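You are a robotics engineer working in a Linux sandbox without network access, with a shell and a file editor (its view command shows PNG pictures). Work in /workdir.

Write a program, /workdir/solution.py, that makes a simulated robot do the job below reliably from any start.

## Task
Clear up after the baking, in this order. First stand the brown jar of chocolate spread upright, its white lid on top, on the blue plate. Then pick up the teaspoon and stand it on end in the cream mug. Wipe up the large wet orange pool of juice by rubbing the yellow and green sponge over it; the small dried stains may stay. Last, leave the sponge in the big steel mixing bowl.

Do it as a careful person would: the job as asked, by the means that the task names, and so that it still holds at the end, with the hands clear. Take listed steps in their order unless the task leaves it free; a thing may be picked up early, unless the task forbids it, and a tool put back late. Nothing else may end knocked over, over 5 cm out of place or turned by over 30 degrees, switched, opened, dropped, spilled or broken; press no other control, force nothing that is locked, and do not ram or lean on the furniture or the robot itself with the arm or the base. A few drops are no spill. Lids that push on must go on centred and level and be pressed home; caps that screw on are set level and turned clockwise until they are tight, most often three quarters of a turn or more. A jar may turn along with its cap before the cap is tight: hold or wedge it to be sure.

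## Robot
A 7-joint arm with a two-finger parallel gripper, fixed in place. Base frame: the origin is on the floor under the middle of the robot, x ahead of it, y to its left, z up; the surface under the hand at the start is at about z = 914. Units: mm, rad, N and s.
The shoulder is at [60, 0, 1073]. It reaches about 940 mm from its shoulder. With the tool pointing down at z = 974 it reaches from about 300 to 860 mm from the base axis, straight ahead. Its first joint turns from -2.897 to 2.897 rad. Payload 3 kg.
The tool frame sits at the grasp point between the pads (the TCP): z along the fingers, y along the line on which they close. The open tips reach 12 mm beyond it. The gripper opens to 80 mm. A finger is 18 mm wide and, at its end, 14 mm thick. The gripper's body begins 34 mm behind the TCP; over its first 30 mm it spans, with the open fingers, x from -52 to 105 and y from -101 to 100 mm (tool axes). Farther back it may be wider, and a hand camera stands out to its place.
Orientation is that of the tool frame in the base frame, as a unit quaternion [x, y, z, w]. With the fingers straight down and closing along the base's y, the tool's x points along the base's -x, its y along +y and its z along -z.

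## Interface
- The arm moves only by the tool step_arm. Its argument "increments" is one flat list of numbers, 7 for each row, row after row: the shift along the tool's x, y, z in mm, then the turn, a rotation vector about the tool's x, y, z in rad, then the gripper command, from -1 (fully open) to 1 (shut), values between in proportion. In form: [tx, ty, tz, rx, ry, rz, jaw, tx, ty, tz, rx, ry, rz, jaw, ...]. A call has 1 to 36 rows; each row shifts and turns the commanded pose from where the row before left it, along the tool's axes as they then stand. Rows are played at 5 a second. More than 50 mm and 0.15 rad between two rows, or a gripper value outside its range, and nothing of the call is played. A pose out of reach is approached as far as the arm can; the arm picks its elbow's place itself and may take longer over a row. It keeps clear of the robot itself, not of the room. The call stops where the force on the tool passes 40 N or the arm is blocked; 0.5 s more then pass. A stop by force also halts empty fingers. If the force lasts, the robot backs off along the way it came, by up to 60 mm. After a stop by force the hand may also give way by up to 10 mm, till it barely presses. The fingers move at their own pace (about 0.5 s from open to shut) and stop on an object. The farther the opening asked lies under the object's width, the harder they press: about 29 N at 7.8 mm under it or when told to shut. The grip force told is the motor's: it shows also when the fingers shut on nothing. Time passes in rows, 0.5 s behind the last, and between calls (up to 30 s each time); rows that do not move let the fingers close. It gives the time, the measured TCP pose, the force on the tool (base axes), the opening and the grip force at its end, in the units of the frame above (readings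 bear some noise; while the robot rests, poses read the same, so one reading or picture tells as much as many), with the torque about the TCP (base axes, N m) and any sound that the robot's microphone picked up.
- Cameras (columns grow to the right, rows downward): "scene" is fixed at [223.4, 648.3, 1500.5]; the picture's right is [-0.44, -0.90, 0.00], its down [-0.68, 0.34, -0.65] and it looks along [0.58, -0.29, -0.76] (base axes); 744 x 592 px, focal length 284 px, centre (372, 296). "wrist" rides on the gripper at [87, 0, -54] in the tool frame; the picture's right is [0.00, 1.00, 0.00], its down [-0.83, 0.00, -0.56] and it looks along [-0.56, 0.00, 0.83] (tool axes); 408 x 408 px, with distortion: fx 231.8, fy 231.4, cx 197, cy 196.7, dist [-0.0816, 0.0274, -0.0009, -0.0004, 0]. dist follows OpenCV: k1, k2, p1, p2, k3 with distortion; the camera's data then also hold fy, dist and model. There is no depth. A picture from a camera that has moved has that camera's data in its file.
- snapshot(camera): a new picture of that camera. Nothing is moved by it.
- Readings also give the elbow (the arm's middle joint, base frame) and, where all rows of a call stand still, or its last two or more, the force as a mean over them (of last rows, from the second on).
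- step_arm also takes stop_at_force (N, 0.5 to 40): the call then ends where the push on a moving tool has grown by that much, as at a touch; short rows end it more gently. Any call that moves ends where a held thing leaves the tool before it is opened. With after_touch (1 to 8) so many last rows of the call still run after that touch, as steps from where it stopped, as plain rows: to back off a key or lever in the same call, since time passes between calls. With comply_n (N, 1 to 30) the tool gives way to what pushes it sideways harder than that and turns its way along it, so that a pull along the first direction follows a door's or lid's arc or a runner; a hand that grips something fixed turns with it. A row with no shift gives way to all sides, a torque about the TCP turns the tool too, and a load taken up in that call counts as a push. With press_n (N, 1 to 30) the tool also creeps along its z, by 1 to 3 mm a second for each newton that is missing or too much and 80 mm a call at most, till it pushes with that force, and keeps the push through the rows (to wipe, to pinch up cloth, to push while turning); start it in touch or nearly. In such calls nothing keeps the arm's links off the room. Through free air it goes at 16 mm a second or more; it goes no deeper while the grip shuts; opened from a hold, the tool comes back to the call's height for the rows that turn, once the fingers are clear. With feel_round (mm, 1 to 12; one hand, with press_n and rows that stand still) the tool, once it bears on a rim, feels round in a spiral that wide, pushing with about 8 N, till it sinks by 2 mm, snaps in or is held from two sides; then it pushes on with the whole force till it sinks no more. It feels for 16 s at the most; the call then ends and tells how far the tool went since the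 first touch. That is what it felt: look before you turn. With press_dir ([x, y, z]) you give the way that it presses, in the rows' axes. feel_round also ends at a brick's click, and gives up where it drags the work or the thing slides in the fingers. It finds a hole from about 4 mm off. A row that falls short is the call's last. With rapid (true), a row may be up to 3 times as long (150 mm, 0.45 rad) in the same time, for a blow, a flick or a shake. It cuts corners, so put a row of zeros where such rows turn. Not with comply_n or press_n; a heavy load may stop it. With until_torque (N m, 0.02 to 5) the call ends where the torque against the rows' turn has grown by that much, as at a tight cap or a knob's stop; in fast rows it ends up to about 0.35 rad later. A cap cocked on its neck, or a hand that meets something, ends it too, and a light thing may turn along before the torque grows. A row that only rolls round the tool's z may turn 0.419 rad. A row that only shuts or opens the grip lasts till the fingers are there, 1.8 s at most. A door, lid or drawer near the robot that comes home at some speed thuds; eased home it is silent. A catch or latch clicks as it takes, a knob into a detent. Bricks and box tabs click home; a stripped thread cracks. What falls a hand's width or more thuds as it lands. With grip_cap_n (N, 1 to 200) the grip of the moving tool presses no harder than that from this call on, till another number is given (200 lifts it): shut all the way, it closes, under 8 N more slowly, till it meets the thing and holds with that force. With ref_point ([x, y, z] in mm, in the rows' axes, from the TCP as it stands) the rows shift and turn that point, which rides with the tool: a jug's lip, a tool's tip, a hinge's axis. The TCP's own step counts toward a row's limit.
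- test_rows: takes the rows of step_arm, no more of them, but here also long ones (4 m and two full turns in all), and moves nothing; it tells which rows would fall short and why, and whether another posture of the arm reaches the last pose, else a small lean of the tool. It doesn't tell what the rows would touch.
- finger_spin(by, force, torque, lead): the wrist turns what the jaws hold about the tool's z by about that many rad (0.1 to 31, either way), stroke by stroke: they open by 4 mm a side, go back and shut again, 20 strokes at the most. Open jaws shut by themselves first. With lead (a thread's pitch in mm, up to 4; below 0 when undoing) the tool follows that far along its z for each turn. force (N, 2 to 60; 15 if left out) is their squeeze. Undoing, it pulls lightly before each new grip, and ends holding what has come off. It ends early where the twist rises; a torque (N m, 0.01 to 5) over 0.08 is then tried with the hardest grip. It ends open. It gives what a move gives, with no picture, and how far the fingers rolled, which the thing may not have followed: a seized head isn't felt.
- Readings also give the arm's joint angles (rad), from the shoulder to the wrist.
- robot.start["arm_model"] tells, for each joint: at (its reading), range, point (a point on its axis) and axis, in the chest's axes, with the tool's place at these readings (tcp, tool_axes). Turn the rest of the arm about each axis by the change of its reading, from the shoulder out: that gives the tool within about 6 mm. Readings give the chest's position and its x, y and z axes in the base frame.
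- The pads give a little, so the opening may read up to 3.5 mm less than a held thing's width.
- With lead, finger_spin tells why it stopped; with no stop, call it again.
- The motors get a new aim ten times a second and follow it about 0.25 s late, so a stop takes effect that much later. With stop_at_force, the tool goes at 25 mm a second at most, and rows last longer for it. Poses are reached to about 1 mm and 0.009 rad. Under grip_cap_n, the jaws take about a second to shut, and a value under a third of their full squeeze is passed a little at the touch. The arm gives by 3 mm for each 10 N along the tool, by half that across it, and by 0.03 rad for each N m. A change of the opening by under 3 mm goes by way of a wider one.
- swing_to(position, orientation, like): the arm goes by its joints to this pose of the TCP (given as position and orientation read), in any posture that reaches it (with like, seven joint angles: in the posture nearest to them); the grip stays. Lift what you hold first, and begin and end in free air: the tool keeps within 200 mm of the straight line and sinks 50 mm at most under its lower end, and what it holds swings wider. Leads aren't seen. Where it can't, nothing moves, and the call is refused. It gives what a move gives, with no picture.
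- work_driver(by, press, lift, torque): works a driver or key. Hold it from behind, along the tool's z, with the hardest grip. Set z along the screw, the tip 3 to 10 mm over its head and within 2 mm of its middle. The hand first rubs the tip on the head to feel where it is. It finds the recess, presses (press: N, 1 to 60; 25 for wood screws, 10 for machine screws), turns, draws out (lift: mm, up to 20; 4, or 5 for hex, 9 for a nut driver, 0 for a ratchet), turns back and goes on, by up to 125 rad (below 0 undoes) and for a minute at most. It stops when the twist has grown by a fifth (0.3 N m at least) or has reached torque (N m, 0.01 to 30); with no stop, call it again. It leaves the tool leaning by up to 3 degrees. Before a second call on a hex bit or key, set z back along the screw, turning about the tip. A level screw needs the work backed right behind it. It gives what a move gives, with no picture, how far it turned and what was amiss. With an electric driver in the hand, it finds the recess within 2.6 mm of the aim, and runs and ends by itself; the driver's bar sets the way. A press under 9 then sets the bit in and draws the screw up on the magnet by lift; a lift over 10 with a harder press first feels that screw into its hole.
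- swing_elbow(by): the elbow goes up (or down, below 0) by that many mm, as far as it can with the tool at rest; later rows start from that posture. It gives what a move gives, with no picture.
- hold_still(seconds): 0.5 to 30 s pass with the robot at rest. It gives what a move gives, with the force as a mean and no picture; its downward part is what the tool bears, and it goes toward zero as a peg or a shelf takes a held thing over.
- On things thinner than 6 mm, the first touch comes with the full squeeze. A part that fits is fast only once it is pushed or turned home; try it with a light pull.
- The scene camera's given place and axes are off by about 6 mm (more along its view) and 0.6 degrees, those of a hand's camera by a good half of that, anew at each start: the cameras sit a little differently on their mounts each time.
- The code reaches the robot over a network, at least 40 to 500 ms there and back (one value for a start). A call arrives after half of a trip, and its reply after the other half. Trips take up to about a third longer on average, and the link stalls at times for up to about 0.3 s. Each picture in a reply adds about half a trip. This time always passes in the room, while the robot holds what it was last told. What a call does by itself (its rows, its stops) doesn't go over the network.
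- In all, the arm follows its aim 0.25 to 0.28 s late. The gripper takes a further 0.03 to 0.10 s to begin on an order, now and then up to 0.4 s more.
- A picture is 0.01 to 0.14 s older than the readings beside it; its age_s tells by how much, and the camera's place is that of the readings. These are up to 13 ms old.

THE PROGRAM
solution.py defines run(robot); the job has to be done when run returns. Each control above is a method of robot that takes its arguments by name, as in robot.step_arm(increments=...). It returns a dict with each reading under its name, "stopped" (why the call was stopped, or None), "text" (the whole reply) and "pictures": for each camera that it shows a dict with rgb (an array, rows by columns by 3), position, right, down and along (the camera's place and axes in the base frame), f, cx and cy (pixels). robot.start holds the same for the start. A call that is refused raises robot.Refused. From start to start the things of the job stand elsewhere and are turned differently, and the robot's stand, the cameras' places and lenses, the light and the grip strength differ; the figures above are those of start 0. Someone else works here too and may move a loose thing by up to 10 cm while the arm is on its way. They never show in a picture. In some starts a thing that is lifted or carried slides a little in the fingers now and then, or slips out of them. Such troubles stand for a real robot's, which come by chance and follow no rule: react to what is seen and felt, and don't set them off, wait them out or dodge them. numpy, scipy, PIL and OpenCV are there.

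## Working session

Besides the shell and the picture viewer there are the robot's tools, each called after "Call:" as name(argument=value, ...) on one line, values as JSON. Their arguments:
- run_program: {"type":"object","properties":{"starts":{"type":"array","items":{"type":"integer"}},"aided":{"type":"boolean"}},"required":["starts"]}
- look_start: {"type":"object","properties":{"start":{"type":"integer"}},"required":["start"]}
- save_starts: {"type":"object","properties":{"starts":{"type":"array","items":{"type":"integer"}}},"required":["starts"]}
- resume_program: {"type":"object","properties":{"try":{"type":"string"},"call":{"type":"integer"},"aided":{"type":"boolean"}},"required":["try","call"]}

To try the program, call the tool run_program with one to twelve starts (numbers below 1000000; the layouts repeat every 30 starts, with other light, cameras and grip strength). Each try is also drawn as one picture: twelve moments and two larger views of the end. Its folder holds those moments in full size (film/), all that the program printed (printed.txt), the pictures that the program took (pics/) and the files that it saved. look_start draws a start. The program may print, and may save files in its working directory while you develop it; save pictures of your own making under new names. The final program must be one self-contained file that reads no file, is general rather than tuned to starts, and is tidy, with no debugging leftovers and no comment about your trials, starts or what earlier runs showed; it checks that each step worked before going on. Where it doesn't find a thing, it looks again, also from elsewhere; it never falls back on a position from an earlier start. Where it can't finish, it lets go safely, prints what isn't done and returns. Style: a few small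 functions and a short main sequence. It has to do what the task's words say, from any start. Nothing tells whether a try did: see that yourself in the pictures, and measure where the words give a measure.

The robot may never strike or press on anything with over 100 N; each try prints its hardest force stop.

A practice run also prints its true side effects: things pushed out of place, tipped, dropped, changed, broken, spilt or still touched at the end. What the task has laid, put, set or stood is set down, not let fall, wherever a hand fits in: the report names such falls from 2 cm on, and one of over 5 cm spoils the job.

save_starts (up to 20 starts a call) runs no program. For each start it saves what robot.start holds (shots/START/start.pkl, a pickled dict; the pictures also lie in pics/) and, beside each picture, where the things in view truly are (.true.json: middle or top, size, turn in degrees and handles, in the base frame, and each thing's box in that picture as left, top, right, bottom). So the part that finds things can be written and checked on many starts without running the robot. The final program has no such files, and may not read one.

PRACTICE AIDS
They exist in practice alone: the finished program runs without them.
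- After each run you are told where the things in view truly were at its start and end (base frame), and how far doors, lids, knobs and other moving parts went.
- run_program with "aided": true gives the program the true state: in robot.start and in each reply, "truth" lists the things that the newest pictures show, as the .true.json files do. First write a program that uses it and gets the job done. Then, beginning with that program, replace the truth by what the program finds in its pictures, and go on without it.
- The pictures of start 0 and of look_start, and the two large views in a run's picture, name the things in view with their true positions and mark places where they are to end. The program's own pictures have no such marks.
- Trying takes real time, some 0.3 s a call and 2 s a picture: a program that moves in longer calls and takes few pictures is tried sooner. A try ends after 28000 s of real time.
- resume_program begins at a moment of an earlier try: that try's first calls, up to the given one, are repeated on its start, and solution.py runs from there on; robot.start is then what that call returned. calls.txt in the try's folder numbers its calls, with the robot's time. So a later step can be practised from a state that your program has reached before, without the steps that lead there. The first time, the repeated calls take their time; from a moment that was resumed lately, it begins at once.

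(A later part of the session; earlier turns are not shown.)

```bash
cd /workdir && ls . dev runs && cat dev/p1_arm.py
```

```text
.:
__pycache__
dev
pics
runs
shots
solution.py
start0

dev:
aid.py
aided_main.py
exp1.py
harness.py
lg.py
m.png
mont.py
p1_arm.py
p3_plan.py
pm.py
tmp_plan.py
util.py

runs:
003_start0
004_start5
005_start1
006_start32
006_start33
006_start34
006_start36
006_start37
006_start38
006_start39
006_start40
006_start41
006_start42
007_start35
007_start5
"""Clear up after the baking: jar onto the plate, spoon into the mug, wipe the juice, sponge into the bowl.

Lengths are in mm and angles in rad, in the base frame. A pose of the hand is (x, y, z, yaw, lean):
yaw is the heading of the hand's camera side, and lean swings the fingers from straight down to that side.
"""
from itertools import product

import cv2
import numpy as np
from scipy import ndimage
from scipy.optimize import least_squares
from scipy.spatial.transform import Rotation

COUNTER = 914.0
SHOULDER = np.array([60.0, 0.0, 1073.0])
UP = np.array([0.0, 0.0, 1.0])
TRAVEL_Z = COUNTER + 240
CUPBOARD_Z, CUPBOARD_RANGE = COUNTER + 415, 680.0    # wall cupboards hang over the back of the counter

LID_RADIUS, LID_HEIGHT, JAR_HEIGHT = 36.6, 20.0, 113.0
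PLATE_RADIUS, PLATE_RIM, PLATE_FLOOR = 99.0, COUNTER + 19, COUNTER + 6
BOWL_RADIUS, BOWL_RIM, BOWL_FLOOR = 129.0, COUNTER + 124, COUNTER + 4
MUG_RADIUS, MUG_RIM, MUG_FLOOR = 39.0, COUNTER + 95, COUNTER + 7
SPOON_LENGTH, SPOON_OPENING = 140.0, 36.0
SPONGE_LENGTH, SPONGE_WIDTH, SPONGE_HEIGHT = 96.0, 66.0, 32.0
ENOUGH_ROOM = 12.0


class Trouble(Exception):
    """A step did not go as planned."""


# ---------------------------------------------------------------- moving

def heading(angle):
    return np.array([np.cos(angle), np.sin(angle), 0.0])


def bearing(point):
    return np.arctan2(point[1] - SHOULDER[1], point[0] - SHOULDER[0])


def apart(a, b):
    return np.hypot(a[0] - b[0], a[1] - b[1])


def axes(pose):
    return Rotation.from_euler("ZYX", [pose[3], -pose[4], np.pi]).as_matrix()


def pose_at(point, z, yaw=None, lean=0.0):
    """A pose over the point, its yaw wound into the wrist's range; by default the camera looks outward."""
    inward = bearing(point) + np.pi
    twist = 0.0 if yaw is None else (yaw - inward + 2.35) % (2 * np.pi) - 2.35
    return np.array([point[0], point[1], z, inward + twist, lean])


def shifted(pose, shift):
    return pose + np.r_[shift, 0.0, 0.0]


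def ducked(pose):
    """The pose, lowered as far as needed to keep the top of the wrist under the cupboards."""
    crown = pose[:3] - 290 * axes(pose)[:, 2] + 45 * abs(np.sin(pose[4])) * UP
    ceiling = CUPBOARD_Z + 2 * max(0.0, CUPBOARD_RANGE - np.hypot(*crown[:2]))
    return shifted(pose, min(0.0, ceiling - crown[2]) * UP)


def line(start, end, step=40.0, turn=0.13):
    count = max(np.linalg.norm((end - start)[:3]) / step, np.linalg.norm((end - start)[3:]) / turn)
    return list(np.linspace(start, end, max(1, int(np.ceil(count - 1e-6))) + 1)[1:])


def arc(start, end, step=40.0):
    """Poses from start to end on a way that bends round the shoulder."""
    path = line(start, end, step * 0.8)
    angles = np.linspace(bearing(start), bearing(end), len(path) + 1)[1:]
    ranges = np.linspace(apart(start, SHOULDER), apart(end, SHOULDER), len(path) + 1)[1:]
    return [np.r_[(SHOULDER + r * heading(a))[:2], pose[2:]] for pose, a, r in zip(path, angles, ranges)]


def twist_of(pose):
    return pose[3] - bearing(pose) - np.pi


def way_home(pose):
    """Poses that lead up from the pose and in to the free air near the base."""
    def drawn_in(reach, z, lean):
        return np.r_[(SHOULDER + min(reach, apart(pose, SHOULDER)) * heading(bearing(pose)))[:2], z, pose[3], lean]
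    height = max(pose[2], TRAVEL_Z)
    return [drawn_in(2000, height, pose[4]), drawn_in(580, height, pose[4]), drawn_in(430, COUNTER + 310, 0.0)]


class Arm:
    """The arm and its gripper; keeps track of the commanded pose."""

    def __init__(self, robot):
        self.robot, self.state, self.jaw = robot, robot.start, -1.0
        self.take_measured_pose()

    def measured(self):
        return np.array(self.state["position"]), Rotation.from_quat(self.state["orientation"]).as_matrix()

    def take_measured_pose(self):
        self.position, self.frame = self.measured()
        yaw, lean = np.arctan2(self.frame[0, 1], -self.frame[1, 1]), np.arctan2(self.frame[2, 0], -self.frame[2, 2])
        self.pose = pose_at(self.position, self.position[2], yaw, lean)

    def arrive(self, state, pose):
        """Take in the reply to a move; False if the arm was stopped or fell short."""
        self.state = state
        position, frame = self.measured()
        miss, turn = position - pose[:3], Rotation.from_matrix(axes(pose).T @ frame).as_rotvec()
        if state["stopped"] or np.linalg.norm(miss) > 4 or np.linalg.norm(turn) > 0.03:
            self.take_measured_pose()
        else:
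            self.pose, self.position = pose, pose[:3] + 0.6 * miss
            self.frame = axes(pose) @ Rotation.from_rotvec(0.3 * turn).as_matrix()
        return not state["stopped"] and "short by" not in state["text"]

    def rows(self, path):
        rows, position, frame = [], self.position, self.frame
        for pose in path:
            turn = Rotation.from_matrix(frame.T @ axes(pose)).as_rotvec()
            rows += [*frame.T @ (pose[:3] - position), *turn, self.jaw]
            position, frame = pose[:3], axes(pose)
        return [float(value) for value in rows]

    def reaches(self, poses):
        return "short by" not in self.robot.test_rows(increments=self.rows(poses))["text"]

    def follow(self, path, **options):
        """Play the poses; False if the arm was stopped or fell short."""
        path = [pose for a, b in zip([self.pose] + path, path) for pose in line(a, b, 46.0, 0.135)]
        for first in range(0, len(path), 36):
            part = path[first:first + 36]
            if not self.arrive(self.robot.step_arm(increments=self.rows(part), **options), part[-1]):
                return False
        return True

    def move(self, *poses, step=40.0, duck=False):
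        path = [pose for a, b in zip((self.pose,) + poses, poses) for pose in line(a, b, step)]
        if not self.follow([ducked(pose) for pose in path] if duck else path):
            raise Trouble(f"the arm stopped on its way ({self.state['stopped'] or 'out of reach'})")

    def swing(self, pose):
        """Go to a pose near the base by the joints, ending with the elbow up."""
        like = [float(bearing(pose)), -0.45, 0.0, 2.1, 0.0, 1.45, float(-twist_of(pose))]
        state = self.robot.swing_to(position=pose[:3].tolist(), like=like,
                                    orientation=Rotation.from_matrix(axes(pose)).as_quat().tolist())
        if not self.arrive(state, pose):
            raise Trouble(f"the arm stopped in a swing ({state['stopped']})")

    def travel(self, pose):
        """Go to the pose by way of the free air near the base."""
        leave, come = way_home(self.pose), way_home(pose)[::-1]
        if abs(twist_of(pose) - twist_of(self.pose)) > 0.9 or abs(self.state["joint angles"][2]) > 0.7:
            self.move(*leave, duck=True)
            self.swing(come[0])
            self.move(*come[1:], pose, duck=True)
        else:
            self.move(*leave[:2], *arc(leave[1], come[1]), come[2], pose, duck=True)

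    def feel(self, pose, force, step=5.0):
        """Go slowly to the pose; True if something was touched on the way."""
        return not self.follow(line(self.pose, pose, step), stop_at_force=force)

    def grip(self, opening, **options):
        """Set the fingers' opening (0 shuts them) and return what it then reads."""
        self.jaw = 1 - opening / 40.0
        self.follow([self.pose] * 3, **options)
        return self.state["width"]
```

```bash
cd /workdir && cat dev/p3_plan.py dev/aid.py dev/aided_main.py dev/harness.py dev/util.py dev/lg.py
```

```text
# ---------------------------------------------------------------- planning

def hand_boxes(opening):
    """The hand as boxes (low corner, high corner) in the tool's axes."""
    gap = opening / 2
    return np.array([
        [[-10, gap, -8], [10, gap + 16, 12]], [[-10, -gap - 16, -8], [10, -gap, 12]],
        [[-11, gap, -34], [11, gap + 28, -8]], [[-11, -gap - 28, -34], [11, -gap, -8]],
        [[-22, -102, -60], [22, 102, -34]], [[-32, -104, -105], [32, 104, -60]],
        [[-53, -30, -105], [-30, 30, -55]], [[72, -18, -88], [112, 18, -48]],
        [[30, -10, -125], [95, 10, -72]], [[-55, -55, -290], [55, 55, -105]]], float)


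def box_gap(pose, boxes, points):
    """The least distance between the points and boxes that ride with the tool."""
    local = (points - pose[:3]) @ axes(pose)
    local = local[np.linalg.norm(local - [0, 0, -120], axis=1) < 260][:, None]
    outside = np.maximum(np.maximum(boxes[:, 0] - local, local - boxes[:, 1]), 0)
    return np.sqrt((outside ** 2).sum(axis=2).min(initial=1e4))


def forearm(pose):
    """Roughly where the elbow and the wrist are, with the elbow up; None if the arm can't take the pose."""
    along = axes(pose)[:, 2]
    flange = pose[:3] - 207 * along
    across = heading(bearing(flange) + np.pi / 2)
    side = np.cross(across, along)
    wrist = flange + 88 * side / np.linalg.norm(side)
    span = np.linalg.norm(wrist - SHOULDER)
    if not 250 < span < 712:
        return None
    out = (wrist - SHOULDER) / span
    ahead = (span ** 2 + 327 ** 2 - 393 ** 2) / (2 * span)
    elbow = SHOULDER + ahead * out + np.sqrt(327 ** 2 - ahead ** 2) * np.cross(out, across)
    bend = np.arctan2(np.cross(wrist - elbow, along) @ across, (wrist - elbow) @ along) - 0.21
    return (elbow, wrist) if bend > -0.48 else None


def room(poses, opening, points):
    """How much room the hand and the forearm have at these poses; below zero if one is out of reach."""
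    least = 100.0
    for pose in poses:
        joints = forearm(pose)
        if joints is None:
            return -50.0
        elbow, wrist = joints
        bone = elbow - wrist
        share = np.clip((points - wrist) @ bone / (bone @ bone), 0, 1)
        beside = np.linalg.norm(points - wrist - share[:, None] * bone, axis=1).min() - 70
        least = min(least, beside, box_gap(pose, hand_boxes(opening), points))
    return least


def wall(centre, radius, top, foot_radius=None):
    """Points on the side of a round thing that stands on the counter."""
    points = []
    for z in np.arange(top, COUNTER, -10.0):
        share = np.sqrt((z - COUNTER) / (top - COUNTER))
        r = radius if foot_radius is None else foot_radius + (radius - foot_radius) * share
        points += [[*(centre[:2] + r * heading(a)[:2]), z] for a in np.arange(0, 2 * np.pi, 9 / r)]
    return np.array(points)


def way_down(pose, opening, points):
    """The roomiest way down to the pose, as (room, poses from the top)."""
    low = [shifted(pose, 25 * UP), pose]
    gap, ways = room(low, opening, points), []
    for drift in [np.zeros(3)] + [50 * heading(a) for a in np.arange(6) * np.pi / 3]:
        high = [shifted(pose, 110 * UP + drift), shifted(pose, 80 * UP + drift), shifted(pose, 50 * UP + drift / 2)]
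        ways.append((min(gap, room(high, opening, points)), high + low))
        if ways[-1][0] >= min(gap, ENOUGH_ROOM):
            break
    return max(ways, key=lambda way: way[0])


def spoon_grip(spoon, back, lean, flip=0.0, skew=0.0):
    """The pose that grips the spoon this far behind its middle, and the spoon's tip and axis in the tool's axes."""
    point = np.r_[spoon[:2], COUNTER + 7] - back * heading(spoon[2])
    tips = 12 * np.cos(lean) + 9 * abs(np.sin(lean))
    pose = pose_at(point, COUNTER + tips + 1, spoon[2] + skew + flip, lean)
    axis = axes(pose).T @ heading(spoon[2] + skew)
    return pose, axes(pose).T @ (point - pose[:3]) + (SPOON_LENGTH / 2 + back) * axis, axis


def spoon_stands(mug, tip, axis, points):
    """Ways to stand the held spoon in the mug, as (merit, poses from over the mug into it), the best first."""
    stands = []
    for turn, slope, rise in product((0, 0.3, -0.3, 0.6, -0.6), (0.0, 0.15, 0.3), (0, 10)):
        outward = bearing(mug) + turn
        pose = pose_at(mug, 0, outward + np.pi, slope - np.arctan2(axis[0], axis[2]))
        foot = np.r_[mug[:2], MUG_FLOOR + rise] - 40 * slope * heading(outward)
        pose[:3] = foot - axes(pose) @ tip
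        over = shifted(pose, np.r_[mug[:2], MUG_RIM + 25] - foot)
        gap = room([pose, (pose + over) / 2, over], 30, points)
        stands.append((min(gap, ENOUGH_ROOM) - 0.5 * rise - 8 * slope - 3 * abs(turn), [over, pose]))
    return sorted(stands, key=lambda stand: -stand[0])


def grips_to_stand(spoon, mug, points):
    """Slanted grips on the handle from which the spoon can be stood in the mug, the best first."""
    plans = []
    for lean, back in product((0.7, 0.55, 0.4), (44.0, 34.0)):
        pose, tip, axis = spoon_grip(spoon, back, lean)
        gap, way = way_down(pose, SPOON_OPENING, points)
        merit = spoon_stands(mug, tip, axis, points)[0][0] - wrist_strain(pose) if gap >= ENOUGH_ROOM else 0.0
        if merit > ENOUGH_ROOM / 2:
            plans.append((merit + 0.3 * min(gap, 30) - 5 * abs(lean - 0.55), way, tip, axis))
    return [plan[1:] for plan in sorted(plans, key=lambda plan: -plan[0])]


def grips_to_shift(spoon, points):
    """Any grips that get the spoon out of a tight place, the best first."""
    plans = []
    for back, lean, flip, skew in product((28, 45, 15, 0), (0, 0.3, -0.3), (0, np.pi), (0, 0.35, -0.35)):
        pose, tip, axis = spoon_grip(spoon, back, lean, flip, skew)
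        gap, way = way_down(pose, SPOON_OPENING, points)
        strain = 10 * abs(lean) + 15 * abs(skew) + 0.25 * max(0, 28 - back) + wrist_strain(pose)
        if gap > 0:
            plans.append((min(gap, ENOUGH_ROOM + 5) - strain, way, tip, axis))
    return [plan[1:] for plan in sorted(plans, key=lambda plan: -plan[0])]


def wrist_strain(pose):
    """A cost that grows as the last joint nears its stops."""
    return 25 * max(0.0, abs(twist_of(pose) - 0.8) - 2.2) ** 2


def free_place(things, pool, tip, axis, points):
    """The way to lay the held spoon down between the given things, with room for a slanted grip."""
    lean = np.arctan2(axis[2] * np.sign(axis[0]), abs(axis[0]))
    flip = 0.0 if axis[0] > 0 else np.pi
    shares = np.random.default_rng(0).dirichlet(np.full(len(things), 0.7), 60)
    places = []
    for centre, turn in product(shares @ np.array([thing[:2] for thing in things]), np.arange(-2.4, 1.7, 0.8)):
        spoon = np.r_[centre, bearing(centre) + np.pi - turn]
        along = centre + np.linspace(-70, 70, 5)[:, None] * heading(spoon[2])[:2]
        gap = np.linalg.norm(np.vstack([points[:, :2], pool])[:, None] - along, axis=2).min() - 20
        if gap > 10:
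            pose = pose_at(centre, 0, spoon[2] + flip, lean)
            pose[:3] = np.r_[along[-1], COUNTER + 7] - axes(pose) @ tip
            poses = [shifted(p, rise * UP) for p in (pose, spoon_grip(spoon, 44, 0.55)[0]) for rise in (0, 80)]
            places.append((min(gap, room(poses, SPOON_OPENING, points), 40) - wrist_strain(pose), pose))
    if not places:
        raise Trouble("there is no free place on the counter")
    return max(places, key=lambda place: place[0])[1]


def sponge_grips(sponge, points):
    """Ways down to a grip across the sponge, the best first."""
    plans = []
    for flip, lean, along in product((0, np.pi), (0, 0.25, -0.25, 0.5), (0, 15, -15)):
        pose = pose_at(np.r_[sponge[:2], 0] + along * heading(sponge[2]), COUNTER + 22, sponge[2] + flip, lean)
        gap, way = way_down(pose, 80, points)
        if gap > 0:
            plans.append((min(gap, ENOUGH_ROOM) - 20 * abs(lean) - 0.25 * abs(along) - wrist_strain(pose), way))
    return [plan[1:] for plan in sorted(plans, key=lambda plan: -plan[0])]


def wiping_yaw(spots, points):
    """The hand's yaw that leaves it most room while it rubs over the spots."""
    def merit(twist):
        yaw = bearing(spots.mean(axis=0)) + np.pi + twist
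        poses = [pose_at(spot, z, yaw) for spot in spots for z in (COUNTER + 20, COUNTER + 90)]
        return min(room(poses, 40, points), 30) - 2 * abs(twist - 0.5), yaw
    return max(map(merit, np.arange(-1.25, 2.8, 0.25)))[1]

def true_points(T, skip=()):
    b=T['steel mixing bowl'];a=np.radians(b['yaw']+90);c=np.array(b['centre'][:2])
    cf=lambda u,v:c+u*heading(a)[:2]+v*heading(a+np.pi/2)[:2]
    P=[wall(c,130,1039,55)]
    for u,v,r,h in[(145,476,26,45),(220,476,26,45),(210,561,37,110),(170,660,51,125),(240,-40,100,20),(480,300,40,92),(554,151,40,280)]:
        P.append(wall(cf(u,v),r,COUNTER+h))
    m=np.array(T['mug']['centre']);P.append(wall(m,39,1009));h=np.array(T['mug']['handles'][0])
    d=(h-m)[:2]/54
    for k in(48,58,70):P.append(wall(m[:2]+k*d,7,1000))
    if 'sponge' not in skip:
        s=true_sponge(T)
        for k in(-18,18):P.append(wall(s[:2]+k*heading(s[2])[:2],36,946))
    return np.vstack(P)
def true_sponge(T):
    c=np.array(T['sponge']['corners'])[:,:2];e=[c[1]-c[0],c[2]-c[1]];e=max(e,key=np.linalg.norm)
    return np.r_[T['sponge']['centre'][:2],np.arctan2(e[1],e[0])]
def true_spoon(T): return np.r_[T['teaspoon']['centre'][:2],np.radians(T['teaspoon']['yaw'])]
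import pickle,time
LOG=[];np.set_printoptions(suppress=True)
def run(robot):
    import contextlib,traceback
    try:
        with open('out.txt','w') as f,contextlib.redirect_stdout(f): job(robot)
    except Exception as e: print('ERR',repr(e),traceback.extract_tb(e.__traceback__)[1].lineno)
    finally: pickle.dump(LOG,open('log.pkl','wb'))
def job(robot):
    arm=Arm(robot);T={}
    def upd(r):
        for x in r['truth']:
            if x['name']=='side plate' and 'side plate' in T and apart(x['centre'],T['side plate']['centre'])>150: continue
            T[x['name']]=x
    upd(robot.start)
    def look(tag,cam='wrist'):
        r=robot.snapshot(camera=cam);upd(r);LOG.append((tag,r['pictures'][cam],dict(T),{k:v for k,v in arm.state.items() if k not in('truth','pictures')}))
    def held():
        p,R=arm.measured();t=T['teaspoon'];c=np.array(t['centre']);ax=c-t['handles'][0];ax/=np.linalg.norm(ax)
        if abs(ax[2])<.9:
            z=-np.sin(np.radians(min(t['tilt'],180-t['tilt'])));ax[:2]*=np.sqrt(1-z*z)/np.linalg.norm(ax[:2]);ax[2]=z
        a=R.T@ax;tp=R.T@(c+70*ax-p);print('held',tp.round(),'angle %.2f'%np.arctan2(a[2],a[0]),t['tilt'],arm.state['width']);return tp*[1,0,1],a
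    def say(t):
        s=arm.state;p,R=arm.measured()
        print(t,'t',s['time'],'pose',arm.pose.round(2).tolist(),'q',s['joint angles'],'err',(p-arm.pose[:3]).round(1),'F',s['ft_force'],'w',s['width'],s['grasp_force'],s['stopped'] and s['stopped'][:25],s.get('sound',''))
    jar=lambda:np.array(T['choc spread jar']['centre'])
    for z,tw in((1200,0),(1150,1.5),(1110,-1.5)):
        arm.travel(pose_at(jar(),z,bearing(jar())+np.pi+tw)) if z==1200 else arm.move(pose_at(jar(),z,bearing(jar())+np.pi+tw));look('cal')
    arm.move(pose_at(jar(),1065));look('jarlow');say('jarlow');arm.move(pose_at(jar(),1065))
    arm.move(pose_at(jar(),1050));arm.feel(pose_at(jar(),1018),8);arm.grip(0);say('jar')
    plate=lambda:np.array(T['side plate']['centre'])
    arm.move(pose_at(jar(),1160),pose_at(plate(),1160),pose_at(plate(),1100),step=30);look('plate');say('plate')
    arm.move(pose_at(plate(),1040));look('plate');arm.feel(pose_at(plate(),1010),4);say('down');arm.grip(80)
    arm.move(pose_at(plate(),1150));look('jaronplate')
    mid=np.mean([T[k]['centre'][:2] for k in('teaspoon','mug','sponge')],axis=0);b=bearing(mid)
    for r,z,db,lean in((380,1240,-.22,-.05),(520,1230,-.18,-.1),(450,1270,0,-.1),(520,1230,.18,-.1),(380,1240,.22,-.05)):
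        (arm.travel if db==-.22 else arm.move)(pose_at(SHOULDER+r*heading(b+db),z,None,lean));look('survey')
    look('scene','scene')
    for attempt in range(5):
        mug=np.array(T['mug']['centre']);P=true_points(T);sp=true_spoon(T)
        plans=[p for p in grips_to_stand(sp,mug,P)];direct=bool(plans)
        if not plans: plans=grips_to_shift(sp,P)
        way,tip,axis=plans[0];print('direct',direct,len(plans),way[-1].round(2),tip.round(),'reach',arm.reaches(way))
        arm.grip(SPOON_OPENING);arm.travel(way[0]);look('spoonhigh')
        if apart(true_spoon(T),sp)>5: print('moved');continue
        arm.move(*way[1:4]);look('spoonlow')
        if apart(true_spoon(T),sp)>5: print('moved');arm.move(*way[2::-1]);continue
        t=arm.feel(shifted(way[-1],-5*UP),3,3);say(f'touch {t} plan z {way[-1][2]:.1f}')
        arm.move(shifted(arm.pose,1*UP));arm.grip(0);say('spoon')
        arm.move(*way[3::-1],step=25);look('spoonheld');say('lifted');print(*list(T['teaspoon'].values())[1:6])
        if direct: tip,axis=held();break
        b=T['steel mixing bowl'];a=np.radians(b['yaw']+180);pc=np.array(b['centre'])+290*heading(a);held()
        place=free_place([sp,mug,true_sponge(T),pc],wall(pc,60,920)[:,:2],tip,axis,P)
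        arm.travel(shifted(place,30*UP));t=arm.feel(shifted(place,-4*UP),3,4);say(f'laid {t} {place.round(1)}');arm.grip(SPOON_OPENING);arm.move(shifted(place,110*UP));look('spoonhigh')
    for k in range(3):
        mug=np.array(T['mug']['centre']);P=true_points(T)
        m,(over,pose)=spoon_stands(mug,tip,axis,P)[0];print('stand',m,pose.round(2),arm.reaches([over,pose]))
        if k==0:
            ready=shifted(over,-130*heading(bearing(mug))+30*UP);arm.travel(ready);look('mugready');tip,axis=held();m,(over,pose)=spoon_stands(mug,tip,axis,P)[0]
        arm.move(over);look('mugover');held();say('over');
        if apart(T['mug']['centre'],mug)<5: break
    arm.move((over+pose)/2);look('mughalf');t=arm.feel(shifted(pose,-5*UP),2.5,4);say(f'in {t} plan {pose[2]:.1f}');look('mugin');print(*list(T['teaspoon'].values())[1:6])
    arm.grip(30);back=shifted(arm.pose,-70*axes(arm.pose)[:,2]);arm.move(back,step=15);look('mugafter');print(*list(T['teaspoon'].values())[1:6])
    mug=np.array(T['mug']['centre']);arm.move(shifted(arm.pose,90*UP),pose_at(mug-90*heading(bearing(mug)),1140,None,-.4),duck=True);look('muginto')
    for attempt in range(3):
        s=true_sponge(T);P=true_points(T,['sponge']);way,=sponge_grips(s,P)[0]
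        arm.grip(80);arm.travel(way[0]);look('spongehigh')
        if apart(true_sponge(T),s)>5: print('moved');continue
        arm.move(*way[1:4]);look('spongelow')
        if apart(true_sponge(T),s)>5: print('moved');arm.move(*way[2::-1]);continue
        break
    arm.feel(way[-1],5);arm.grip(36);say('sponge');arm.move(*way[3::-1],step=25);look('spongeheld');say('lifted');print(T['sponge']['centre'],T['sponge']['top_z'])
    b=T['steel mixing bowl'];a=np.radians(b['yaw']+180);pc=np.array(b['centre'])+290*heading(a)
    y=wiping_yaw(np.array([pc+50*heading(k) for k in np.arange(6)]),P);p=pose_at(pc,1060,y);arm.travel(p);look('pool');look('poolscene','scene')
    p[2]=950;arm.move(p);t=arm.feel(shifted(p,-25*UP),4,3);say(f'wipe touch {t}')
    base=arm.pose.copy();path=[]
    for k,u in enumerate((-35,0,35)):
        for v in ((-45,45) if k%2==0 else (45,-45)): path.append(shifted(base,v*heading(a)+u*heading(a-np.pi/2)))
    path=[q for x,y in zip([base]+path,path) for q in line(x,y,15)]
    print(arm.follow(path,press_n=6));say('wiped')
    arm.move(pose_at(pc,1060,y));look('pool');look('poolscene','scene');print(T['sponge']['centre'],T['sponge']['top_z'])
    c=np.array(b['centre']);arm.travel(pose_at(c,1160));look('bowl');arm.move(pose_at(c,1010));look('bowl')
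    t=arm.feel(pose_at(c,930),4,4);say(f'bowl {t}');look('bowl');print(T['sponge']['centre'],T['sponge']['top_z']);arm.grip(80);arm.move(pose_at(c,1200));look('end');look('endscene','scene')
import pickle,contextlib,traceback
np.set_printoptions(suppress=True)
class Spy:
    def __init__(s,robot): s.r=robot;s.start=robot.start;s.Refused=robot.Refused;s.n=0;s.f=open('spy.txt','w');s.T={};s.pics=[];s.state=robot.start;s.upd(robot.start)
    def upd(s,r):
        for x in r.get('truth',[]):
            if x['name']=='side plate' and 'steel mixing bowl' in s.T and 'side plate' in s.T and apart(x['centre'],s.T['side plate']['centre'])>150: continue
            s.T[x['name']]=x
    def __getattr__(s,name):
        def call(**k):
            s.n+=1;r=getattr(s.r,name)(**k);s.upd(r)
            import sys;fr=sys._getframe(1);who=[]
            while fr and len(who)<6 and fr.f_code.co_name not in('run','<module>'): who.append(f'{fr.f_code.co_name}:{fr.f_lineno}');fr=fr.f_back
            if 'position' in r:
                s.state={a:b for a,b in r.items() if a not in('truth','pictures')}
                extra=[l for l in r['text'].split('\n') if l.split(':')[0] not in('time','position','orientation','ft_force','mean force','wrist_torque','width','grasp_force','joint angles','elbow','chest position','chest axes',"joints allow a turn about the tool's z of")]
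                print(s.n,name,r['time'],r['position'],'F',r['ft_force'],'w',r['width'],'q',[round(x,2) for x in r['joint angles']],r['stopped'] or '',*extra,'@',*who[1:],file=s.f,flush=True)
            else:
                print(s.n,name,k.get('camera',''),r['text'][:90] if name=='test_rows' else '','@',*who,file=s.f,flush=True)
                for c,p in r['pictures'].items(): s.pics.append((f'{s.n} '+' '.join(who),p,dict(s.T),s.state))
            return r
        return call
import json,pickle,numpy as np,cv2
def load(s): return pickle.load(open(f'/workdir/shots/{s}/start.pkl','rb'))
def truth(s):
    T={}
    for c in('scene','wrist'):
        for x in json.load(open(f'/workdir/shots/{s}/pics/000_{c}.true.json'))['things']: T.setdefault(x['name'],x)
    return T
def cframe(s):
    b=truth(s)['steel mixing bowl'];a=np.radians(b['yaw']+90)
    R=np.array([[np.cos(a),np.sin(a),0],[-np.sin(a),np.cos(a),0],[0,0,1]]);c=np.array([*b['centre'][:2],0])
    return R,c
def ray(p,u,v):
    d=p['along']+p['right']*(u-p['cx'])/p['f']+p['down']*(v-p['cy'])/p['f'];return p['position'],d/np.linalg.norm(d)
def tri(obs):
    A=np.zeros((3,3));b=np.zeros(3);L=[]
    for s,u,v in obs:
        R,c=cframe(s);o,d=ray(load(s)['pictures']['scene'],u,v);o=R@(o-c);d=R@d
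        M=np.eye(3)-np.outer(d,d);A+=M;b+=M@o;L.append((M,o))
    x=np.linalg.solve(A,b);return x.round(),[round(np.linalg.norm(M@(x-o))) for M,o in L]
def mont(ims,cols):
    h=max(i.shape[0] for i in ims);w=max(i.shape[1] for i in ims)
    rows=(len(ims)+cols-1)//cols
    o=np.zeros((rows*h,cols*w,3),np.uint8)
    for k,i in enumerate(ims): o[k//cols*h:k//cols*h+i.shape[0],k%cols*w:k%cols*w+i.shape[1]]=i
    return o
import pickle,glob,sys,cv2,numpy as np
from util import mont
def log(run,s): return pickle.load(open(f'/workdir/runs/{run}_start{s}/log.pkl','rb'))
def show(items,cols,sc=1,out='/workdir/dev/m.png'):
    ims=[]
    for name,im in items:
        i=cv2.resize(np.ascontiguousarray(im[:,:,::-1]),None,fx=sc,fy=sc,interpolation=cv2.INTER_AREA if sc<1 else cv2.INTER_CUBIC);cv2.putText(i,name,(3,14),0,.5,(0,0,255),1);ims.append(i)
    cv2.imwrite(out,mont(ims,cols))
```

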